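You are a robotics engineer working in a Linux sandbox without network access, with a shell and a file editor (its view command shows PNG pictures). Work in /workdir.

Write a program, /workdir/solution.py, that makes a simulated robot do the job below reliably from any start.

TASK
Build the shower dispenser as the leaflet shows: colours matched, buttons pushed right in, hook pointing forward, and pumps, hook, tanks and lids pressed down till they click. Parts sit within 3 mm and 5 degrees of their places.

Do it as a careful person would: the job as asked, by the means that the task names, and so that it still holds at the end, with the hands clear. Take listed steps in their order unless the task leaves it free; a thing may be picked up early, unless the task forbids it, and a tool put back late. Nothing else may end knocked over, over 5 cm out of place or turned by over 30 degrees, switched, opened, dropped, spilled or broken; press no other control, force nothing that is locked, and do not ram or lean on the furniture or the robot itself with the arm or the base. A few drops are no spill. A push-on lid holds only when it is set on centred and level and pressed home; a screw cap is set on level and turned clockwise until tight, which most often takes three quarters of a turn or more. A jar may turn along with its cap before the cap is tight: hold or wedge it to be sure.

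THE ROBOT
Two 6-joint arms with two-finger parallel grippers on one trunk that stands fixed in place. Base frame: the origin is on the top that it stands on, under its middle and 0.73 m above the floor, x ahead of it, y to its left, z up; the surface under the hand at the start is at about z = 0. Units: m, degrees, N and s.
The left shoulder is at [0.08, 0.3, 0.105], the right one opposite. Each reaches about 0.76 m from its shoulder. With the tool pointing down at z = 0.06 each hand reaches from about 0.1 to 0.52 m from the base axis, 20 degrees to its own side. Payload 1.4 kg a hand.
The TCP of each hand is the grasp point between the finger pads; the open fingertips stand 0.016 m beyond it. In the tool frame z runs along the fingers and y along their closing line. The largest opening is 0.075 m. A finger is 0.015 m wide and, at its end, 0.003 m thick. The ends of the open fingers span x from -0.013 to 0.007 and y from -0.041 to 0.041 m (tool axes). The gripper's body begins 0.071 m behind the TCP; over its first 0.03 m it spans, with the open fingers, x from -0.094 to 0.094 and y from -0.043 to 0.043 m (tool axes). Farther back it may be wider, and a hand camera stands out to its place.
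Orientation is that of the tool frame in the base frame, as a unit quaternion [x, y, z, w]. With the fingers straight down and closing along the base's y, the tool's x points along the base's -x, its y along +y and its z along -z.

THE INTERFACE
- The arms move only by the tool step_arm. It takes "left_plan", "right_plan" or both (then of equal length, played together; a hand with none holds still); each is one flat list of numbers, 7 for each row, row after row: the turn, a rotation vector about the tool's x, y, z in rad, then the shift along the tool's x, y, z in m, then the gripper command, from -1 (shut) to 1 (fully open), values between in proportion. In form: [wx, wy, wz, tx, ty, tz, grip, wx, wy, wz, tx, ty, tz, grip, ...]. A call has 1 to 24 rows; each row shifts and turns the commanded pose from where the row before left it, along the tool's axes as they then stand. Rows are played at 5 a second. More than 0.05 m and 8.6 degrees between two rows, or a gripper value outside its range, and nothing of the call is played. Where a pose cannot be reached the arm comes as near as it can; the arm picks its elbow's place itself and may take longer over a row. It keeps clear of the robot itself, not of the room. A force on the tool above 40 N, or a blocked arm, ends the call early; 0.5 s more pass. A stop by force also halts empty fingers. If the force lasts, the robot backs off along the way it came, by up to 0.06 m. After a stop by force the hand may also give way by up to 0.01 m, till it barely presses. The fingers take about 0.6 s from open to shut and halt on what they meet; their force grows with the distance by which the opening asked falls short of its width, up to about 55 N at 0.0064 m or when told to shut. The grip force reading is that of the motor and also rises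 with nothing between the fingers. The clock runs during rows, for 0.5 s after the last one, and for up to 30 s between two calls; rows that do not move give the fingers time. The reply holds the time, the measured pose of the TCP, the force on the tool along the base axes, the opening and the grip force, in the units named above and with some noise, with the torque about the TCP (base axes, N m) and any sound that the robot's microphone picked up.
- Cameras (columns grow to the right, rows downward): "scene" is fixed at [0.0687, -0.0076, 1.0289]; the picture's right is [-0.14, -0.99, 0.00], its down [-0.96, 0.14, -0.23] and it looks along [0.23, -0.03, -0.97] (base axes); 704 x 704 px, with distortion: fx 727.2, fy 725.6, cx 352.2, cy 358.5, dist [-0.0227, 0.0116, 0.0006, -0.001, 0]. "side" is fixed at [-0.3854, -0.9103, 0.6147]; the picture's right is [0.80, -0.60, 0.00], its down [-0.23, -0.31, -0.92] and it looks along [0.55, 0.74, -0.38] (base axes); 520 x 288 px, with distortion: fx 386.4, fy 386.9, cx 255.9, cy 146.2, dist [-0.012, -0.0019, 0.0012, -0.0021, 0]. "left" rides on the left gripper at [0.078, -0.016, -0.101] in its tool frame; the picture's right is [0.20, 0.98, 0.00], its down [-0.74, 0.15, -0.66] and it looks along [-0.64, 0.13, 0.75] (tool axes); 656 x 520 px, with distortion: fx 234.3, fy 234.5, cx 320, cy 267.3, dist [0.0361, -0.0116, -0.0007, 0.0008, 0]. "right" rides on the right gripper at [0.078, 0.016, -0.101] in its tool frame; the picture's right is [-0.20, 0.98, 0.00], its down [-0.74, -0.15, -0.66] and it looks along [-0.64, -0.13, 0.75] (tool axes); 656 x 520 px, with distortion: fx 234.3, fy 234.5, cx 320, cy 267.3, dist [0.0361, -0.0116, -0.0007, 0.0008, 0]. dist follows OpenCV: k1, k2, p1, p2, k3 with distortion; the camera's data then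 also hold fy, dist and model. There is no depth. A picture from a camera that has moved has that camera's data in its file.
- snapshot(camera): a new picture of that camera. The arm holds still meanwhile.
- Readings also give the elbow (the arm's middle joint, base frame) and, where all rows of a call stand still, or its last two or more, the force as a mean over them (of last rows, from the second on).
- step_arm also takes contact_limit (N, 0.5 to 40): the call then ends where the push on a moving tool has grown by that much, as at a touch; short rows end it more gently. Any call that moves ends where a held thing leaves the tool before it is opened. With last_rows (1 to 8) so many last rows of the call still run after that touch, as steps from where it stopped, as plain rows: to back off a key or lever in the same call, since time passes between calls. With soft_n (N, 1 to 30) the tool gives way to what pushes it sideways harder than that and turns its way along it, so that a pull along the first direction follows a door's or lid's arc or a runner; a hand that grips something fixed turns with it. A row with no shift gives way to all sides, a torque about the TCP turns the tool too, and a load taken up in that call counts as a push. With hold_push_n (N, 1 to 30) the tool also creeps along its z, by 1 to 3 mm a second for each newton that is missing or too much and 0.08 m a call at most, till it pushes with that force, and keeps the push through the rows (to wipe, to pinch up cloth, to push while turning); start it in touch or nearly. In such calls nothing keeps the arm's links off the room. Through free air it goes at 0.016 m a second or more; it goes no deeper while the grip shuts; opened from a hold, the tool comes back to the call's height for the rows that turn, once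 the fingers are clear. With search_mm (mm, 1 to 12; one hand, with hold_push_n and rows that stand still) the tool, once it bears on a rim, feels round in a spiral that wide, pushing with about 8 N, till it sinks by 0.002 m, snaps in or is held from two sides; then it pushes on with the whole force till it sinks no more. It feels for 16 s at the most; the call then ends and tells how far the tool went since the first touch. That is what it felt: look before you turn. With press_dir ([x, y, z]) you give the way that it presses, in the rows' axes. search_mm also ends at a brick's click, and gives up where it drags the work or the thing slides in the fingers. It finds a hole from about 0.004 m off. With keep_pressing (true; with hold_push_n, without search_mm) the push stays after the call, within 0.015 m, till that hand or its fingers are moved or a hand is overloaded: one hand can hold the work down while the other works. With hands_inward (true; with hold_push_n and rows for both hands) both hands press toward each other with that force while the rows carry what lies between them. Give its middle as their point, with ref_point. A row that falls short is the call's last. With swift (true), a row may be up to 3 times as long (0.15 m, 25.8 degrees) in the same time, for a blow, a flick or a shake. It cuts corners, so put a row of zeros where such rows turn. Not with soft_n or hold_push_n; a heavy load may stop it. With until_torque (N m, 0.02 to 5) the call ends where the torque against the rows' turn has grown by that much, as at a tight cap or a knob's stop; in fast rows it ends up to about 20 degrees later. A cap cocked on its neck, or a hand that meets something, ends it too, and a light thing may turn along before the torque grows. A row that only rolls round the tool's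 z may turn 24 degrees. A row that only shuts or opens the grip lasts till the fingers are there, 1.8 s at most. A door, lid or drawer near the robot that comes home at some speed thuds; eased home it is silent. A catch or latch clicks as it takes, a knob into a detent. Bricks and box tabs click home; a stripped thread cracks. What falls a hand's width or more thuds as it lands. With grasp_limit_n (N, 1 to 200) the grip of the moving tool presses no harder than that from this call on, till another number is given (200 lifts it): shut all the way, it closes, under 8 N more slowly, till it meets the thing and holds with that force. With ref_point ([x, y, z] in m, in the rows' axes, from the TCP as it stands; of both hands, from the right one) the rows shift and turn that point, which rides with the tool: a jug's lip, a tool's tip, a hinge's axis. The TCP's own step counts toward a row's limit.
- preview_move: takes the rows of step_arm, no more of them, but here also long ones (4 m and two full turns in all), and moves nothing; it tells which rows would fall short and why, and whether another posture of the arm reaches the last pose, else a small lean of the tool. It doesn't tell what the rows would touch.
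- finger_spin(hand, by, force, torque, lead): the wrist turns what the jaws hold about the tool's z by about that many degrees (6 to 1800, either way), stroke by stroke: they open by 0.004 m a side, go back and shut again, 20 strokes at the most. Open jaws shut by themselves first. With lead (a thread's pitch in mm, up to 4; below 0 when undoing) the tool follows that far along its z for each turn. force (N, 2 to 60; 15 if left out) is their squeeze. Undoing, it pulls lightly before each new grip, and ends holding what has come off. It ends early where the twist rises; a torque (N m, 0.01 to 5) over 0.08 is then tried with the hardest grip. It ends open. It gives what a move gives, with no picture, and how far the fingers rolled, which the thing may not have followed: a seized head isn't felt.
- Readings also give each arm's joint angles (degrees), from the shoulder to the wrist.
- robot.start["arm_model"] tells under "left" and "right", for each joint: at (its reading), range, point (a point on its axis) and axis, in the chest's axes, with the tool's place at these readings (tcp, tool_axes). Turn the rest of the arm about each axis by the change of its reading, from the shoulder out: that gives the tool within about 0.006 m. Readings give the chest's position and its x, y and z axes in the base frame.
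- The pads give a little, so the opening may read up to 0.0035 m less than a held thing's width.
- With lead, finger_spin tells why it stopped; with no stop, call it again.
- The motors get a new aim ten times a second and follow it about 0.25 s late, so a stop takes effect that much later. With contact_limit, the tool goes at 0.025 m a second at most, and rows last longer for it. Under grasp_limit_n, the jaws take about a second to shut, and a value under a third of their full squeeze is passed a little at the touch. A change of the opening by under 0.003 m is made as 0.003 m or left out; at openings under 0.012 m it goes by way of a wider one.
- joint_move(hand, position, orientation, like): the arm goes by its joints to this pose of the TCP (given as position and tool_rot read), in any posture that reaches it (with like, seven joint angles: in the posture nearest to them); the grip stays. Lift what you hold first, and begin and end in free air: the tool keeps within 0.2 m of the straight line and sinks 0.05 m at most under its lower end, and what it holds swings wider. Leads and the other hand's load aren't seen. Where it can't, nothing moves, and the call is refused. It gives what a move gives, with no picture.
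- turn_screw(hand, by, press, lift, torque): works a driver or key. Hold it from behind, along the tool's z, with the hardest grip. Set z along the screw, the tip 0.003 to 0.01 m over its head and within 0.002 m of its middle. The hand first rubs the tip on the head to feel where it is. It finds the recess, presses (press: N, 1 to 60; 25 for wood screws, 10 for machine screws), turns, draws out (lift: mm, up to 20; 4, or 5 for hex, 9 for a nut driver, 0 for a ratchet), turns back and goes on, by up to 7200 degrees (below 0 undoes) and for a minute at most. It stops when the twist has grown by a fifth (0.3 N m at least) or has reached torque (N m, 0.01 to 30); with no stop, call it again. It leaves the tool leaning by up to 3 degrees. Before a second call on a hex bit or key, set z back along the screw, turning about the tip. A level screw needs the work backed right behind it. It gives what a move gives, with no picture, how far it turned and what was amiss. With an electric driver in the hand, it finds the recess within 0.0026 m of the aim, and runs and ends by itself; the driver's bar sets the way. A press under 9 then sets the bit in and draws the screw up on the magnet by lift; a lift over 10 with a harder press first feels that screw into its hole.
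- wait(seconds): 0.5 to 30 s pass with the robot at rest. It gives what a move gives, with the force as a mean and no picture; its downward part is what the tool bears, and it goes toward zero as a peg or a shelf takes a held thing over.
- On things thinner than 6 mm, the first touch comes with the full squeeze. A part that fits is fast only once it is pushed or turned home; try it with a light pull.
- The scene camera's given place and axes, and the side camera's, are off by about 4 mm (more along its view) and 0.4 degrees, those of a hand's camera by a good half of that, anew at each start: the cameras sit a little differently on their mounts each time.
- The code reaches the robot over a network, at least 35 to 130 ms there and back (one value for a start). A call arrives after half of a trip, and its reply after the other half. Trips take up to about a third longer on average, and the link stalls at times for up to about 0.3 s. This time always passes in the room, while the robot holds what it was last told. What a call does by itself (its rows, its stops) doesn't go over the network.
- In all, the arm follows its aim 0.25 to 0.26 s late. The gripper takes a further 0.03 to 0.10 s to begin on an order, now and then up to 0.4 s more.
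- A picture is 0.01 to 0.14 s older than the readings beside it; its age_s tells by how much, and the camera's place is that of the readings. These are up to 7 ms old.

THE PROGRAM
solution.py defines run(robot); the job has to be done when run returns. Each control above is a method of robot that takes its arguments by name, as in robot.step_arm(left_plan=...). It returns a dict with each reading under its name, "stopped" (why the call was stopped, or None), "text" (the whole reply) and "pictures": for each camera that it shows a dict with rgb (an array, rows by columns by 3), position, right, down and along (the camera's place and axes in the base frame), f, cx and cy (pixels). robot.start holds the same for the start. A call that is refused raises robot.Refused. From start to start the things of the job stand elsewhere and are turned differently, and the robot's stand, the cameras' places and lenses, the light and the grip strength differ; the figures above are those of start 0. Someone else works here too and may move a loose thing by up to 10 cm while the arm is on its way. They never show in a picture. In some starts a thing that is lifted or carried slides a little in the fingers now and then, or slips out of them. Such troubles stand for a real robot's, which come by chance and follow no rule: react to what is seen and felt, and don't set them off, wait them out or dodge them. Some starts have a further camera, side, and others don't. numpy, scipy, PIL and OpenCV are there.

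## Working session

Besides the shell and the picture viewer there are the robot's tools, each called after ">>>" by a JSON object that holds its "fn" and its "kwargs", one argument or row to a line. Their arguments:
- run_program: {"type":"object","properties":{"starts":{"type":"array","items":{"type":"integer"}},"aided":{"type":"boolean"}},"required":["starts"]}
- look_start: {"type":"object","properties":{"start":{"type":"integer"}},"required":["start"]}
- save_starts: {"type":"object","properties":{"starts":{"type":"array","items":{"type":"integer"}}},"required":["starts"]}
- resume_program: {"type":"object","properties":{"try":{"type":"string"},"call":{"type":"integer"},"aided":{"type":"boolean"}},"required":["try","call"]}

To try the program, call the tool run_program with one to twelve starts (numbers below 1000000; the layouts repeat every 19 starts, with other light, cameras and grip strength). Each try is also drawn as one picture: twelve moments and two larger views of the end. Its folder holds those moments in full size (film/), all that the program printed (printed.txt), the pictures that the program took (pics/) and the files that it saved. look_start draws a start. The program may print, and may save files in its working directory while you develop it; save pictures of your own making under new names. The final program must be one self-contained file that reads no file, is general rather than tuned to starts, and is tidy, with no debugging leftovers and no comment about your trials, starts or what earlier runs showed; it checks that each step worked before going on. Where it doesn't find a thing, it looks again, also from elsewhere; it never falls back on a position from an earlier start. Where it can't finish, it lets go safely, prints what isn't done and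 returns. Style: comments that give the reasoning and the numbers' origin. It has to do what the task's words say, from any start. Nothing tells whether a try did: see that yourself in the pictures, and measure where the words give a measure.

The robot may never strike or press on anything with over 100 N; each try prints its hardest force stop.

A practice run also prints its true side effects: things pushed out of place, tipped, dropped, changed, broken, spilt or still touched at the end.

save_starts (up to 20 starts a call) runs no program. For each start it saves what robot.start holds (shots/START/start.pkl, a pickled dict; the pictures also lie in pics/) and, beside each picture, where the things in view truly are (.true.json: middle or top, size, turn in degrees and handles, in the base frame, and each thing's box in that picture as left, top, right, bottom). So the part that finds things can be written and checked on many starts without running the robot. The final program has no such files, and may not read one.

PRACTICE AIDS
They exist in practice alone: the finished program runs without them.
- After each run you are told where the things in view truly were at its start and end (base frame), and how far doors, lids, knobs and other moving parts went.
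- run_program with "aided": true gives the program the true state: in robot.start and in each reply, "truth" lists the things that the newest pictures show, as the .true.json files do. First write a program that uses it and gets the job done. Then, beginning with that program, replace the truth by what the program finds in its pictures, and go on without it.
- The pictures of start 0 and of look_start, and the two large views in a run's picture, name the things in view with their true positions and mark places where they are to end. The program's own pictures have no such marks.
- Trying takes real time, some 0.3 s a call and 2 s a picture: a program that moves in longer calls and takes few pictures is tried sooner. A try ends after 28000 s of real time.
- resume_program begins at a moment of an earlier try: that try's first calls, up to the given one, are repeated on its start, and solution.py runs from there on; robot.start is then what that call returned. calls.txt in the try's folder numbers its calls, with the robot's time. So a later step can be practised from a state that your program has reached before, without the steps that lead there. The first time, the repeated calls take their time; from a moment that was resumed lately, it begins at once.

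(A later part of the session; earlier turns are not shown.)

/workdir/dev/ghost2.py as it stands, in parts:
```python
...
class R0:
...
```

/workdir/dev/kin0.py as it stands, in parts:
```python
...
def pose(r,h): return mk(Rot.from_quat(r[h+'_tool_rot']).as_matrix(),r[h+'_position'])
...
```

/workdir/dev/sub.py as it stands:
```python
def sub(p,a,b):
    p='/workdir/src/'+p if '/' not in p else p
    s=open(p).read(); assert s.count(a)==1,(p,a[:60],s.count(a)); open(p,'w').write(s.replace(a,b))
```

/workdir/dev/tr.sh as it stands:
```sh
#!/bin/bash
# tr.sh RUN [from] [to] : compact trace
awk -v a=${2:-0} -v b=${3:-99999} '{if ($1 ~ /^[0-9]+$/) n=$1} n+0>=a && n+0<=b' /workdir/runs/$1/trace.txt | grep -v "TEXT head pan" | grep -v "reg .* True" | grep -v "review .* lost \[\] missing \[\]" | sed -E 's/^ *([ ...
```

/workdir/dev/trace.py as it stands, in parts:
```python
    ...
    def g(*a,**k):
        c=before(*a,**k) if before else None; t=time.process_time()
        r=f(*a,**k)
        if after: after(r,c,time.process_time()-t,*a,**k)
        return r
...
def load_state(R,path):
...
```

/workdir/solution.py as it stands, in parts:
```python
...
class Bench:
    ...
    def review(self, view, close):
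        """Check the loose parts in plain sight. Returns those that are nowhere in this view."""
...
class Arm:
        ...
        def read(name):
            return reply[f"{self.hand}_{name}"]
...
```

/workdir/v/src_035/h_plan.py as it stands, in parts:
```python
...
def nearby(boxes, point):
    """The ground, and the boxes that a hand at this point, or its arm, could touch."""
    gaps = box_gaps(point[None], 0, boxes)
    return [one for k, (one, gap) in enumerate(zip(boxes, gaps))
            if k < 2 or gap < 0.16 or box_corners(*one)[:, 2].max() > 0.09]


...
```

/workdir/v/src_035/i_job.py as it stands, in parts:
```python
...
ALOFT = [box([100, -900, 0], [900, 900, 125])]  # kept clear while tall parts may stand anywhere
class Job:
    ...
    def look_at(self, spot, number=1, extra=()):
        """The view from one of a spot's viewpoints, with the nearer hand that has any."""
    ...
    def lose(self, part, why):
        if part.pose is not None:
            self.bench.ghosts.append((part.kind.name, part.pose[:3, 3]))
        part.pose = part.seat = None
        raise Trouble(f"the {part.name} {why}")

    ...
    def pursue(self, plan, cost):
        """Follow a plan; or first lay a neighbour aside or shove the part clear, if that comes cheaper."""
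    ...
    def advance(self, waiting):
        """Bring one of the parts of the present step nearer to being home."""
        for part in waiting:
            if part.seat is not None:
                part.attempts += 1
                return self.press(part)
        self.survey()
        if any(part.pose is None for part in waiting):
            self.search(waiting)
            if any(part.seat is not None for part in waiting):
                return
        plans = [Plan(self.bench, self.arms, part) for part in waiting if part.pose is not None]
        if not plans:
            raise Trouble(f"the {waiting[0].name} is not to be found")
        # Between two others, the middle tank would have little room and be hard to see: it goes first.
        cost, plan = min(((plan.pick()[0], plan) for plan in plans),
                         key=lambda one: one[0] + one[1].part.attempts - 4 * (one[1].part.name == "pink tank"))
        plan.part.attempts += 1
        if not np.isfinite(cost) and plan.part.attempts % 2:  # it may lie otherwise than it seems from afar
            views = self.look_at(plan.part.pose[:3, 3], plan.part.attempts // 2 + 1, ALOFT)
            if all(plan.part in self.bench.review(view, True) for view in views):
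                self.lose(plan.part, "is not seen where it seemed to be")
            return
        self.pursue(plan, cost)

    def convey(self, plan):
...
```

```bash
cd /workdir/dev; export OMP_NUM_THREADS=1 OPENBLAS_NUM_THREADS=1; python3 - <<'E'
from sub import sub
sub('h_plan.py','''    """The ground, and the boxes that a hand at this point, or its arm, could touch."""
''','''    """The ground, and the boxes that an arm could touch with its TCP near this point.

    The wrist may come low as far as 0.25 m from the TCP; beyond that only tall things matter.
    """
''')
sub('h_plan.py','gap < 0.16 or','gap < 0.28 or')
E
cat load.py | head -20; python3 ghost2.py 0 19 2>&1 | sort -n
```

```text
import glob,os,pickle,json,time,sys
_src=''.join(open(f).read() for f in sorted(glob.glob('/workdir/src/*.py')))
open('/tmp/core_%d.py'%os.getuid(),'w').write(_src)
exec(compile(_src,'/tmp/core_%d.py'%os.getuid(),'exec'))
from mont import mont
np.set_printoptions(suppress=True,linewidth=170,precision=2)
def read_pose(r,h): return rigid(Rotation.from_quat(r[h+'_tool_rot']).as_matrix(),r[h+'_position'])
def overlay(view,items,s=2,crop=None,solids=(),gamma=0.8):
    im=cv2.resize((255*(view.rgb/255)**gamma).astype(np.uint8),None,fx=s,fy=s,interpolation=cv2.INTER_CUBIC); U=[]
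    for k,(sh,T) in enumerate(items):
        _,_,px,_=view.edges(sh,T,solids); U.append(px)
        for u in px: cv2.circle(im,tuple(np.round(((u+.5)*s-.5)*16).astype(int)),14,(255,0,0) if k==0 else (255,255,0),-1,cv2.LINE_AA,4)
    if crop and len(U[0]):
        c=(U[0].min(0)+U[0].max(0))/2*s; x,y=np.clip(c-crop/2,0,np.array(im.shape[1::-1])-crop).astype(int); im=im[y:y+crop,x:x+crop]
    return im
def sixs(v): return '['+' '.join('%6.2f'%a for a in np.r_[v[:3]/DEG,v[3:]/MM])+']'
def tracing():
    """call as: exec(tracing())"""
    return "import rec,load,glob\nexec(open('/workdir/dev/trace.py').read(),vars(load))\nfrom load import *\nfrom load import _tr,_job"
0 ok puts 21 aside 0 shove 0 trouble 0 max attempts 3 cpu 43
1 ok puts 20 aside 0 shove 0 trouble 0 max attempts 3 cpu 35
2 ok puts 17 aside 0 shove 0 trouble 0 max attempts 3 cpu 37
3 ok puts 21 aside 0 shove 0 trouble 0 max attempts 3 cpu 46
4 ok puts 17 aside 0 shove 0 trouble 0 max attempts 3 cpu 41
5 ok puts 19 aside 1 shove 0 trouble 1 max attempts 4 cpu 44
6 ok puts 20 aside 0 shove 0 trouble 0 max attempts 3 cpu 53
7 ok puts 21 aside 0 shove 0 trouble 0 max attempts 3 cpu 52
8 ok puts 18 aside 0 shove 0 trouble 0 max attempts 3 cpu 32
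9 ok puts 22 aside 2 shove 0 trouble 2 max attempts 5 cpu 80
10 ok puts 20 aside 0 shove 0 trouble 0 max attempts 3 cpu 41
11 ok puts 20 aside 0 shove 0 trouble 0 max attempts 3 cpu 40
12 ok puts 21 aside 0 shove 0 trouble 0 max attempts 3 cpu 47
13 ok puts 20 aside 1 shove 0 trouble 0 max attempts 4 cpu 50
14 ok puts 21 aside 0 shove 0 trouble 0 max attempts 3 cpu 56
15 ok puts 19 aside 0 shove 0 trouble 0 max attempts 3 cpu 48
16 ok puts 19 aside 1 shove 0 trouble 0 max attempts 3 cpu 45
17 ok puts 20 aside 0 shove 0 trouble 0 max attempts 3 cpu 41
18 ok puts 18 aside 0 shove 0 trouble 0 max attempts 3 cpu 43
19 bases
```

```bash
cd /workdir/dev; export OMP_NUM_THREADS=1 OPENBLAS_NUM_THREADS=1; grep -i -A4 "green button" /tmp/gh/6.txt | head -20; grep -B3 -A5 TROUBLE /tmp/gh/5.txt /tmp/gh/9.txt | cut -c1-170; cat > g3.py <<'E'
import ghost2 as g, sys, glob
from ghost2 import *
def lay(seed):
    d={0:'035_start1146',1:'027_start1013'}[seed]
    f=sorted(glob.glob('../runs/%s/st/state_*.pkl'%d),key=lambda f:int(f.split('_')[-1][:-4]))[0]
    return load_state(R0(),f)
g.layout=lay
if __name__=='__main__':
    with Pool(2) as P: P.map(g.one,[0,1],1)
E
python3 g3.py; grep -A5 "green button" /tmp/gh/0.txt /tmp/gh/1.txt | cut -c1-150
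```

```text
pursue green button [-104.  246.   23.] up[0. 0. 1.] 8.8
  put green button right stage [-100.  -40.   23.] up[0. 0. 1.]
  put green button left seat
pursue hook [ -71. -177.   34.] up[ 0. -0.  1.] 1.5
  put hook right seat
pursue pink tank [ 77. 301.  39.] up[-1.  0.  0.] 2.2
  put pink tank left seat
/tmp/gh/5.txt-pursue pump [121. -47.  24.] up[-1.  0.  0.] 3.6
/tmp/gh/5.txt-  put pump right stage [-100.    0.   24.] up[-1.  0.  0.]
/tmp/gh/5.txt-  put pump left seat
/tmp/gh/5.txt:TROUBLE the pump is not seen where it seemed to be 
/tmp/gh/5.txt-pursue pump [158. 105.  17.] up[-0.9  0.2  0.2] inf
/tmp/gh/5.txt-  put green tank left ASIDE [-10. 210.  59.] up[0. 0. 1.]
/tmp/gh/5.txt-pursue pump [158. 105.  17.] up[-0.9  0.2  0.2] 2.3
/tmp/gh/5.txt-  put pump left seat
/tmp/gh/5.txt-pursue pink button [-90. 166.  23.] up[ 0. -0.  1.] 1.8
--
/tmp/gh/9.txt-pursue pump [  40. -177.   24.] up[-1.  0.  0.] 5.6
/tmp/gh/9.txt-  put pump right stage [-110.  -90.   24.] up[-1.  0.  0.]
/tmp/gh/9.txt-  put pump left seat
/tmp/gh/9.txt:TROUBLE the pump is not seen where it seemed to be 
/tmp/gh/9.txt-pursue pump [169. 259.  12.] up[-1. -0.  0.] inf
/tmp/gh/9.txt-  put pink tank left ASIDE [   0. -220.   59.] up[0. 0. 1.]
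/tmp/gh/9.txt-pursue pump [169. 259.  12.] up[-1. -0.  0.] 3.9
/tmp/gh/9.txt-  put pump left stage [-100.    0.   24.] up[-1.  0.  0.]
/tmp/gh/9.txt-  put pump right seat
--
/tmp/gh/9.txt-pursue pink button [-46. 191.  23.] up[ 0. -0.  1.] 5.1
/tmp/gh/9.txt-  put pink button left stage [-100.    0.   23.] up[0. 0. 1.]
/tmp/gh/9.txt-  put pink button right seat
/tmp/gh/9.txt:TROUBLE the green button is not seen where it seemed to be 
/tmp/gh/9.txt-pursue green button [-96. 265.  23.] up[-0. -0.  1.] inf
/tmp/gh/9.txt-  put green tank left ASIDE [100. 330.  39.] up[-1.  0.  0.]
/tmp/gh/9.txt-pursue green button [-96. 265.  23.] up[-0. -0.  1.] 5.9
/tmp/gh/9.txt-  put green button left seat
/tmp/gh/9.txt-pursue hook [ -88. -145.   20.] up[-0. -1. -0.] 8.6
1 ok puts 19 aside 0 shove 0 trouble 0 max attempts 3 cpu 54
0 ok puts 20 aside 1 shove 0 trouble 0 max attempts 4 cpu 61
/tmp/gh/0.txt:pursue green button [-104.  246.   23.] up[ 0. -0.  1.] 9.5
/tmp/gh/0.txt:  put green button right stage [-110.   50.   23.] up[0. 0. 1.]
/tmp/gh/0.txt:  put green button right seat
/tmp/gh/0.txt-pursue hook [ -30. -160.   34.] up[0. 0. 1.] 1.8
/tmp/gh/0.txt-  put hook right seat
/tmp/gh/0.txt-pursue pink tank [ 77. 301.  39.] up[-1. -0.  0.] 2.6
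/tmp/gh/0.txt-  put pink tank left seat
/tmp/gh/0.txt-pursue blue tank [  53. -168.   39.] up[-1. -0.  0.] 2.0
--
/tmp/gh/1.txt:pursue green button [-104.  246.   23.] up[ 0. -0.  1.] 9.8
/tmp/gh/1.txt:  put green button right stage [-110.   50.   23.] up[0. 0. 1.]
/tmp/gh/1.txt:  put green button right seat
/tmp/gh/1.txt-pursue hook [ -70. -177.   34.] up[-0. -0.  1.] 1.5
/tmp/gh/1.txt-  put hook right seat
/tmp/gh/1.txt-pursue pink tank [ 77. 301.  39.] up[-1. -0.  0.] 2.8
/tmp/gh/1.txt-  put pink tank left seat
/tmp/gh/1.txt-pursue blue tank [  54. -168.   39.] up[-1. -0.  0.] 2.0
```

```bash
cd /workdir; sed -n 86,139p src/f_bench.py; sed -n 175,345p src/f_bench.py
```

```text
        seated = [part for part in self.parts if part.seat is not None]
        steps = [[(inverse(part.seat) @ other.seat)[:3, 3] for other in seated] for part in seated]
        return [part for part, row in zip(seated, steps) if not any(z > MM > np.hypot(x, y) for x, y, z in row)]

    # ----- Finding things

    def find_body(self, view):
        """Its pink stripe is tried on every pink patch of about that size."""
        stripe, fits = np.array([-29.5, BAY["pink"], DECK]) * MM, []
        shape = BODY.joined([(BOARD_EDGE, np.eye(4))])
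        for points, area in view.blobs("pink", stripe[2], np.ones(view.size[::-1], np.uint8)):
            if 200 < area / MM ** 2 < 1200:
                poses = shift(points.mean(0)) @ turns(120) @ shift(-stripe)
                fits += [fit([view], shape, pose, spread([0.1, 0.1, 2], [4, 4, 3]))
                         for pose in sweep(view, shape, poses, (6 * MM, 6 * MM))[:1]]
        best = max(fits, key=lambda one: one.score, default=None)
        if best is not None and best.score > FOUND:
            heading = np.arctan2(best.pose[1, 0], best.pose[0, 0])
            self.board = self.body = shift(best.pose[:3, 3] * [1, 1, 0]) @ about(Z, heading)
        return self.body is not None

    def built(self, *more):
        """The body as one shape with the parts that are home in it, and the solids of the others."""
        home = [part for part in self.parts if part.home]
        members = [(part.shape, part.pose) for part in home] + list(more)
        return (BODY.joined((shape, inverse(self.body) @ pose) for shape, pose in members),
                [one for part in self.others(*home) for one in placed(part.shape, part.pose)])

    def locate(self, view, sigma, frame):
        """Correct a view's pose by what is built and by the board."""
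        shape, rest = self.built((BOARD_EDGE, self.board))
        return fit([view], shape, self.body, sigma, frame, rest)

    def follow_body(self, view):
        """A knock may leave the light body up on its jig's lip, with one side or all, till it drops back."""
        shape, rest = self.built()
        best = level = fit([view], shape, self.board, spread(0.3, 1), solids=rest)
        deck, foot, lip = shift(DECK * MM * Z), shift(BOARD_TOP * MM * Z), JIG_TOP - BOARD_TOP
        # Within the jig, its play and the camera's errors make 1.6 mm at most.
        if apart(level.pose @ deck, self.board @ deck)[0] > 1.9 * MM or level.score < FOUND:
            perches = [shift(lip * MM * Z)] + [shift(lip * MM / 2 * Z) @ about(axis, way * lip / span)
                                               for axis, span in ((Y, 81), (X, 222)) for way in (1, -1)]
            best = max((fit([view], shape, start, spread([0.5, 1, 1.5], [4, 4, 0.5]), start @ foot, rest)
                        for start in [self.body, *self.board @ foot @ perches @ inverse(foot)]),
                       key=lambda one: one.merit)
        self.debug = level, best  #DEV
        pose = best.pose if best.score > FOUND and best.merit > 1.04 * level.merit else self.board
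        for part in self.parts:
            if part.seat is not None:
                part.seat, part.pose = pose @ inverse(self.body) @ [part.seat, part.pose]
        self.body = pose

    def find_surroundings(self, view):
        """The leaflet, somewhere behind the board, and the cloth beside it."""
        righting = spin(unit(np.cross(up, Z)) * np.arccos(min(up[2], 1)))
        flat = shift(guess[:3, 3]) @ righting @ rigid(guess[:3, :3])
        ray, lowest = flat[:3, 3] - view.pose[:3, 3], carry(flat, part.shape.corners)[:, 2].min()
        # It lies on the ground under its middle, unless it would then reach well into the board.
        for ground in (self.height(flat[:3, 3])[0], BOARD_TOP * MM):
            pose = shift(ray * (ground - lowest) / min(ray[2], -0.03)) @ flat
            if self.height(carry(pose, 0.75 * part.shape.corners)).max() <= ground:
                break
        return pose

    def over_edge(self, part, pose):
        """The way off the board, if a part may have tipped over its edge: for that its
        middle must be outside and a corner inside, give or take 7 mm."""
        points = carry(inverse(self.board) @ pose, np.vstack([np.zeros(3), part.shape.corners]))
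        beyond = (points[:, None, :2] / MM - np.array(BOARD)[:, :2]) * [[-1], [1]]
        if beyond[0].max() > -7 and beyond.max((1, 2)).min() < 7:
            return self.board[:3, :3] @ [-X, -Y, X, Y][beyond[0].argmax()]

    def may_lean(self, part, pose):
        balls = part.kind.balls
        touching = box_gaps(carry(pose, balls[:, :3]), balls[:, 3], self.obstacles(part)[2:]).min() < 0
        return touching or self.over_edge(part, pose) is not None

    def on_body(self, view, part, guess, sigma):
        """Fit a part on the white body, where chrome has no look of its own."""
        view = copy.copy(view)
        view.blind = np.maximum(view.blind, part.shape.chrome)
        return fit([view], part.shape, guess, sigma, solids=self.solids(part))

    def refit(self, view, part, guess):
        """Fit a loose part near a guess: lying flat, unless leaning explains it better."""
        if carry(guess, part.shape.corners)[:, 2].min() > (DECK - 20) * MM:
            return self.on_body(view, part, guess, spread(3, 2))
        solids, level = self.solids(part), self.level(view, part, guess)
        flat = fit([view], part.shape, level, LEVEL, solids=solids)
        if part.kind in (PUMP, HOOK, TANK):  # most of their edges fit just as well the wrong way round
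            support = [view.support(part.shape, flat.pose @ flip, solids) for flip in FLIPS]
            if max(support) > support[0] + 4:
                flip = FLIPS[np.argmax(support)]
                guess, level = guess @ flip, flat.pose @ flip
                flat = fit([view], part.shape, level, LEVEL, solids=solids)
        if not self.may_lean(part, flat.pose):
            return flat
        starts, outward = [guess], self.over_edge(part, flat.pose)
        if outward is not None:
            tilts = about(np.cross(Z, outward), np.array([10, 20, 30]) * DEG)
            starts += [self.lay(view, part, shift(flat.pose[:3, 3]) @ tilt @ rigid(flat.pose[:3, :3]))
                       for tilt in tilts]
        rough = (fit([view], part.shape, start, TIPPED, solids=solids) for start in starts)
        tipped = max((fit([view], part.shape, self.lay(view, part, one.pose), spread(2, [1.5, 1.5, 0.7]), solids=solids)
                      for one in rough), key=lambda one: one.merit)
        # A part across the board's edge is as likely to lean as not, and one that leant will still do so.
        lead = -0.03 if apart(level, guess)[1] > 6 * DEG else 0.12 if outward is None else 0.03
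        return tipped if tipped.score > flat.score + lead else flat

    def mistrust(self, part, pose):
        """What is taken off a fit's score for an odd rest, for a place far from the board,
        where other things show, and for one where such a part was sought in vain."""
        odd = np.interp(part.kind.nearest_rest(pose)[1], (0, 0.1, 6), (0, 0.05, 0.1))
        far = np.interp(box_gaps(pose[None, :3, 3] * [1, 1, 0], 0, self.ground())[1], (0.1, 0.3), (0, 0.3))
        ghosts = sum(name == part.kind.name and length(place - pose[:3, 3]) < 0.02 for name, place in self.ghosts)
        return odd + far + 0.15 * ghosts

    def in_seat(self, view, part, seat):
        """The best fit of a part anywhere along its way into a seat, or toppled in it."""
        kind = part.kind
        fits = [self.on_body(view, part, seat @ shift(-kind.way * proud), spread(1.5, 0.6 + 3 * abs(kind.way)))
                for proud in np.arange(0, kind.travel, 5 * MM)]
        if kind is HOOK:
            fits += [one for one in [self.on_body(view, part, seat @ TOPPLED, spread(1.5, 1))] if one.score > 0.38]
        return max(fits, key=lambda one: one.merit)

    def on_top(self, view, part):
        """Look for a part that may have fallen onto the deck or onto the tanks."""
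        kind, solids, fits = part.kind, self.solids(part), []
        tanks = [tank.corners()[:, 2].max() for tank in self.of(TANK) if tank.seat is not None]
        known = [(BODY, self.body)] + [(other.shape, other.pose) for other in self.others(part)]
        for level in [DECK * MM] + tanks[:1]:
            for rest, period, _ in kind.rests:
                poses = self.body @ shift(level * Z) @ kind.lying(rest, period, 10)
                for pose in sweep(view, part.shape, poses, (0.04, 0.11))[:2]:
                    found = fit([view], part.shape, pose, spread([5, 5, 4], [3, 3, 2]), solids=solids)
                    # Edges that it would hide, and that are seen all the same, speak against it.
                    hidden = sum(view.support(*one, []) - view.support(*one, placed(part.shape, found.pose))
                                 for one in known)
                    found.score -= self.mistrust(part, found.pose) + max(hidden, 0) / max(found.count, 1)
                    fits.append(found)
        best = max(fits, key=lambda one: one.merit, default=None)
        self.debug = best  #DEV
        if best is not None and best.score > FOUND + 0.05 and best.merit > 8:
            part.pose = best.pose

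    def candidates(self, view, part, allowed):
        """Fits of a part to the unexplained patches of its colour, likeliest first."""
        kind, solids, fits = part.kind, self.solids(part), []
        face = np.prod(np.sort(2 * kind.half)[1:])
        if not part.colour:  # the arms have black and grey pieces too
            allowed = allowed & (1 - view.foreign)
        # Pale wood is nearly grey, so grey must be beyond doubt. A standing pump shows little black.
        looks = [(part.colour, 0.5)] if part.colour else [("grey", 0.75)] + [("black", 0.5)] * (kind is PUMP)
        for points, area in (blob for look, least in looks
                             for blob in view.blobs(look, BOARD_TOP * MM + kind.half.min(), allowed, least)):
            if not 0.08 < area / face < 6:
                continue
            span = np.minimum(np.ptp(points[:, :2], axis=0) / 3 + kind.half.max() / 2, 0.055)
            under = self.height(points.mean(0))[0]
            for rest, period, _ in (one for one in kind.rests if one[2] < 1 or part.handled):
                poses = kind.lying(rest, period, 10)
                spot = view.at_height(view.project(points.mean(0)), under + poses[0, 2, 3])[0]
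                for pose in sweep(view, part.shape, shift([*spot[:2], under]) @ poses, span, solids)[:2]:
                    found = fit([view], part.shape, pose, LEVEL, solids=solids)
                    found.score -= self.mistrust(part, found.pose)
                    fits.append(found)
        return sorted(fits, key=lambda one: -one.merit)

    def find(self, view, part, tried):
        """The best fit of a part to pixels that nothing explains, if it is good enough."""
        allowed = self.unexplained(view)
        if part.name not in tried:
            tried[part.name] = self.candidates(view, part, allowed)
        fits = [one for one in tried[part.name] if one.count > 12
                and sample(allowed, view.project(one.pose[None, None, :3, 3])).all()]
        fits = [self.refit(view, part, one.pose) for one in fits[:3] if one.merit >= 0.7 * fits[0].merit]
        for one in fits:
            one.score -= self.mistrust(part, one.pose)
        part.debug = [round(one.score, 2) for one in fits]  #DEV
        return [one for one in sorted(fits, key=lambda one: one.merit)[-1:] if one.score > FOUND and one.merit > 8]

    def find_parts(self, view):
        """Look for the parts that have no place. Large ones go first and hide their pixels.
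        The hook's shape fits a pump fairly well, so among those four the best fit goes first."""
        tried, grey = {}, self.of(PUMP) + self.of(HOOK)
        for rivals in [[part] for kind in (TANK, LID, BUTTON) for part in self.of(kind)] + [grey] * len(grey):
            sought = {part.name: part for part in rivals[::-1] if part.pose is None and not part.held}
            finds = [(one, part) for part in sought.values() for one in self.find(view, part, tried)]
            if finds:
                best, part = max(finds, key=lambda find: find[0].merit)
                part.pose = best.pose

    def review(self, view, close):
        """Check the loose parts in plain sight. Returns those that are nowhere in this view."""
        doubtful = []
        for part in [part for part in self.others() if part.seat is None]:
            sight = view.sees(carry(part.pose, part.shape.points), self.solids(part)).mean()
            if sight < 0.6 or close and length(part.pose[:3, 3] - view.pose[:3, 3]) > 0.28:
                continue
            found = self.refit(view, part, part.pose)
            if close and part.kind is BUTTON:  # only from close by can its 38 mm be told from its 36 mm
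                turned = self.refit(view, part, part.pose @ turns(4)[1])
                if turned.score > found.score + part.bias:
                    found = turned
                part.bias = max(part.bias, 0.08)
            if close and part.kind is LID and abs(found.pose[2, 2]) > 0.8:  # or which way up a lid is
                turned = self.refit(view, part, found.pose @ FLIPS[1])
                if turned.score > found.score + (-0.1 if found.pose[2, 2] < 0 else 0.13 if part.handled else 1):
                    found = turned
            part.debug = found.score  #DEV
            if found.score > FAINT and (close or apart(found.pose, part.pose)[0] > 5 * MM):
                part.pose = found.pose
            # What passes for a button may be a missing tank's label, and the hook a missing pump.
            suspect = any(other.colour == part.colour and other.pose is None and not other.held
                          for other in self.of({BUTTON: TANK, HOOK: PUMP}.get(part.kind)))
            if found.score < FOUND or suspect:
                doubtful.append((part, part.pose, found.score))
                part.pose = None
        self.find_parts(view)
        doubtful = [(part, pose, score) for part, pose, score in doubtful if part.pose is None]
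        for part, pose, _ in doubtful:
            if box_gaps(pose[None, :3, 3], 0, self.obstacles()[2:]).min() > 0:  # not inside something else
                part.pose = pose
        return [part for part, _, score in doubtful if score <= FAINT or part.pose is None]
```

```bash
cd /workdir; sed -n 288,375p src/i_job.py; grep -h "not seen where" runs/0{26,27,28,29,30,31,32,33,34,35}*/printed.txt | sort | uniq -c; grep -l "not seen where" runs/0{26,27,28,29,30,31,32,33,34,35}*/printed.txt
```

```text
                felt = (36 if arm.gap < 36.3 * MM else 38) * MM
                part.pose = part.pose @ turns(4)[int(abs(felt - width) > MM)]
                part.bias, width = 1, felt
            # The pads centre and square the part, so only the rest of the miss stays.
            arm.grasp = inverse(part.pose) @ tool @ twist(miss * [0, 1, 0, 1, 0, 1])
            arm.part, arm.width, arm.taken_at, arm.unseen, arm.landings = part, width, tool, 0, 0
            part.pose, part.held = None, True
            part.takes[self.arms.index(arm), number] += 1
            arm.glide(self.hover(arm, here, tool, arm.load()))
        self.look(arm, doubtful=self.bench.may_lean(part, here.pose))
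        return arm

    def shove(self, part, arm, poses, by):
        self.park(but=arm)
        arm.opening, pose = 0, part.pose
        self.move(arm, arm.solve(poses[0]))
        if part in self.bench.review(self.look(arm), True):
            self.lose(part, "is not where it was")
        if apart(pose, part.pose)[0] < 6 * MM:  # else the stroke must be planned anew
            with self.way_out(arm, poses[0]):
                for tool in poses:
                    arm.glide(tool, 4 * MM)
            part.pose = shift(by) @ pose

    def deliver(self, plan, arm):
        """Take the held part to its next station, planned anew if it has shifted on the way."""
        for _ in range(3):
            station = plan.place(arm)
            pose, grasp = station.pose, arm.grasp
            if station.seat is None:
                self.move(arm, arm.solve(self.hover(arm, station, pose @ grasp, arm.load())))
            else:
                self.move(arm, arm.solve(shift(station.lead[-1]) @ pose @ grasp))
            self.look(arm)
            far, turn = apart(grasp, arm.grasp)
            if far < 3 * MM and turn < 5 * DEG:
                break
        (self.set_down if station.seat is None else self.insert)(arm, station)
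        return station

    def let_go(self, arm, station):
        part, tool = arm.part, arm.tool()
        part.pose, part.held, arm.part = tool @ inverse(arm.grasp), False, None
        arm.set_fingers(arm.width + OPENING)
        arm.opening = station.opening(arm, tool, arm.width)
        arm.glide(self.hover(arm, station, tool), 6 * MM)

    def set_down(self, arm, station):
        part, tool = arm.part, station.pose @ arm.grasp
        # If it lands too soon in two places, it lies otherwise in the fingers than it seems.
        arm.landings += 1
        lower = arm.glide if arm.landings < 3 else arm.nose_in
        with self.way_out(arm, shift(station.clear(tool) * Z) @ tool):
            lower(shift(8 * MM * Z) @ tool, 8 * MM)
            lower(shift(-2 * MM * Z) @ tool, 3 * MM)
            self.let_go(arm, station)
        part.pose = station.pose

    def insert(self, arm, station):
        """Peck at the seat until the part sinks in: line it up, go in lightly, else lift it off."""
        part, kind, out, pose = arm.part, arm.part.kind, station.out, station.pose
        clearance = station.depth + 3 * MM
        back = station.lead[0] - out * clearance
        back *= min(1, 14 * MM / length(back))
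        side = np.cross(out, station.seat[:3, 1])
        clicks, grasp = arm.clicks, arm.grasp
        with self.way_out(arm, *(shift(np.vstack([out * clearance, station.lead])) @ pose @ grasp)):
            for lead in station.lead[-2::-1]:
                arm.glide(shift(lead) @ pose @ grasp)
            for peck in range(9):
                # Should the camera mislead, later pecks go round its aim, 137 degrees apart.
                nudge = spin(out * peck * 137 * DEG)[:3, :3] @ side * 0.4 * kind.slack * max(peck - 1, 0) ** 0.5
                goal = shift(nudge) @ pose
                for _ in range(3):
                    gate = shift(out * clearance) @ goal @ arm.grasp
                    nose = carry(inverse(arm.grasp), kind.nose[None])[0]
                    arm.settle(gate, back, out, nose, 0.4 * kind.slack)
                    self.check_hold(arm, grasp)
                    aside = arm.aside(shift(out * clearance) @ goal @ arm.grasp, out, nose)
                    if aside < 0.6 * kind.slack:
                        break
                if aside > 2 * kind.slack:
                    raise Trouble(f"the {part.name} cannot be lined up")
                if self.sink(arm, station, goal @ arm.grasp, nose):
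                    part.seat, part.presses, part.felt = station.seat, 0, 0
                    self.let_go(arm, station)
                    if arm.clicks > clicks and kind is not BUTTON:
                        part.arrive()
      1 Setback: the green button is not seen where it seemed to be.
      4 Setback: the pump is not seen where it seemed to be.
runs/035_start1145/printed.txt
runs/035_start1148/printed.txt
runs/035_start1149/printed.txtgrep: runs/031*/printed.txt: No such file or directory
grep: runs/031*/printed.txt: No such file or directory
```

```bash
cd /workdir; for r in 035_start1145 035_start1149; do echo == $r; bash dev/tr.sh $r | grep -B7 -A8 "not seen where" | cut -c1-190; done
```

```text
== 035_start1145
118 TEXT heard: snap
118 bear 25 [-4.83 1.1 -6.43] F [0.3 -0.4 24.5] lag 6.7
120 glide [0.69 0.85 1.03] F [-3.9 4.5 -4.3]
120 HOME pump true [7 77 55] tilt 0 yaw -155.0, est-true [0.5 0 -0]
120 ADVANCE ['pump']
123 pick pump [157 105 17] up[-0.98 0.07 0.21] cost inf left lean 94 w24 true [156 106 17] tilt 76 yaw 42.0, est-true [1.3 -0.9 0.4]
123 look_at [157 105 17]
123 TROUBLE the pump is not seen where it seemed to be 
123 ADVANCE ['pump']
124 pick pump [157 106 17] up[-0.97 0.08 0.21] cost inf left lean 94 w24 true [156 106 17] tilt 76 yaw 42.0, est-true [1.2 -0.4 0.3]
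124 unblock pump inf
124 pick pump [157 106 17] up[-0.97 0.08 0.21] cost inf left lean 94 w24 true [156 106 17] tilt 76 yaw 42.0, est-true [1.2 -0.4 0.3]
124 pick pump [157 106 17] up[-0.97 0.08 0.21] cost inf left lean 94 w24 true [156 106 17] tilt 76 yaw 42.0, est-true [1.2 -0.4 0.3]
124 pick pump [157 106 17] up[-0.97 0.08 0.21] cost inf left lean 94 w24 true [156 106 17] tilt 76 yaw 42.0, est-true [1.2 -0.4 0.3]
124 pick pump [157 106 17] up[-0.97 0.08 0.21] cost 2.3 left lean 41 w24 true [156 106 17] tilt 76 yaw 42.0, est-true [1.2 -0.4 0.3]
124 pick green tank [95 198 60] up[0 0 1] cost 0.7 left lean 20 w54 true [94 193 60] tilt 0 yaw -90.0, est-true [0.6 5 -0.5]
== 035_start1149
317 ADVANCE ['pink button', 'green button']
317 push pink button right cost 1.0 lean 45
319 measure 1.1 0.68/47 [0.25 -1.13 -1.49 -1.10 0.03 -0.15] true [-38 14 37] tilt 0 yaw -90.0, est-true [-0.6 -1 0.5]
319 HOME pink button true [-38 14 37] tilt 0 yaw -90.0, est-true [0.5 -1 0.6]
319 ADVANCE ['green button']
323 pick green button [-95 265 23] up[0 0 1] cost inf left lean 180 w36 true [-96 265 23] tilt 0 yaw 121.0, est-true [0.7 -0.1 -0.1]
323 look_at [-95 265 23]
323 TROUBLE the green button is not seen where it seemed to be 
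323 ADVANCE ['green button']
324 pick green button [-95 265 23] up[-0 -0 1] cost inf left lean 180 w36 true [-96 265 23] tilt 0 yaw 121.0, est-true [0.5 0.3 -0]
324 unblock green button inf
324 pick green button [-95 265 23] up[-0 -0 1] cost inf left lean 180 w36 true [-96 265 23] tilt 0 yaw 121.0, est-true [0.5 0.3 -0]
324 pick green button [-95 265 23] up[-0 -0 1] cost inf left lean 180 w36 true [-96 265 23] tilt 0 yaw 121.0, est-true [0.5 0.3 -0]
324 pick green button [-95 265 23] up[-0 -0 1] cost inf left lean 180 w36 true [-96 265 23] tilt 0 yaw 121.0, est-true [0.5 0.3 -0]
324 pick green button [-95 265 23] up[-0 -0 1] cost 6.5 left lean 20 w36 true [-96 265 23] tilt 0 yaw 121.0, est-true [0.5 0.3 -0]
324 pick green tank [17 245 39] up[-1 -0 0] cost 1.3 left lean 10 w54 true [16 245 39] tilt 90 yaw -176.0, est-true [0.9 -0.2 -0.2]
```

```bash
cd /workdir/dev; export OMP_NUM_THREADS=1 OPENBLAS_NUM_THREADS=1; python3 - <<'E'
from sub import sub
sub('i_job.py','''        plan.part.attempts += 1
        if not np.isfinite(cost) and plan.part.attempts % 2:  # it may lie otherwise than it seems from afar
            views = self.look_at(plan.part.pose[:3, 3], plan.part.attempts // 2 + 1, ALOFT)
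            if all(plan.part in self.bench.review(view, True) for view in views):
                self.lose(plan.part, "is not seen where it seemed to be")
            return
        self.pursue(plan, cost)
''','''        part = plan.part
        part.attempts += 1
        if not np.isfinite(cost) and part.attempts % 2:  # it may lie otherwise than it seems from afar
            for view in self.look_at(part.pose[:3, 3], part.attempts // 2 + 1, ALOFT):
                if part in self.bench.review(view, True):
                    self.lose(part, "is not seen where it seemed to be")
                return
            if part.attempts > 4:  # then it may be no part at all
                self.lose(part, "can be neither reached nor looked at")
        self.pursue(plan, cost)
''')
E
python3 ghost2.py s 5 9 6 13 2>&1 | sort -n; python3 build.py; python3 lint.py | tail -12; cd ..; python3 -c "import ast;ast.parse(open('solution.py').read())"; grep -n "debug\|DEV\|open(" solution.py; cp -r src v/src_036; cp solution.py v/plain_036.py
```

```text
5 ok puts 19 aside 1 shove 0 trouble 0 max attempts 3 cpu 37
6 ok puts 20 aside 0 shove 0 trouble 0 max attempts 3 cpu 44
9 ok puts 22 aside 2 shove 0 trouble 0 max attempts 4 cpu 64
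13 ok puts 20 aside 1 shove 0 trouble 0 max attempts 4 cpu 39
19 bases
2426 lines
unused local back in hand_balls
unused local kind in of
unused local without in others
unused local taken in seats
unused local view in find_parts
unused local tried in find_parts
unused local self in costs
unused local arm in boxes
unused local self in hover
unused local self in report
unused attr debug
long lines 0 of 2432
```

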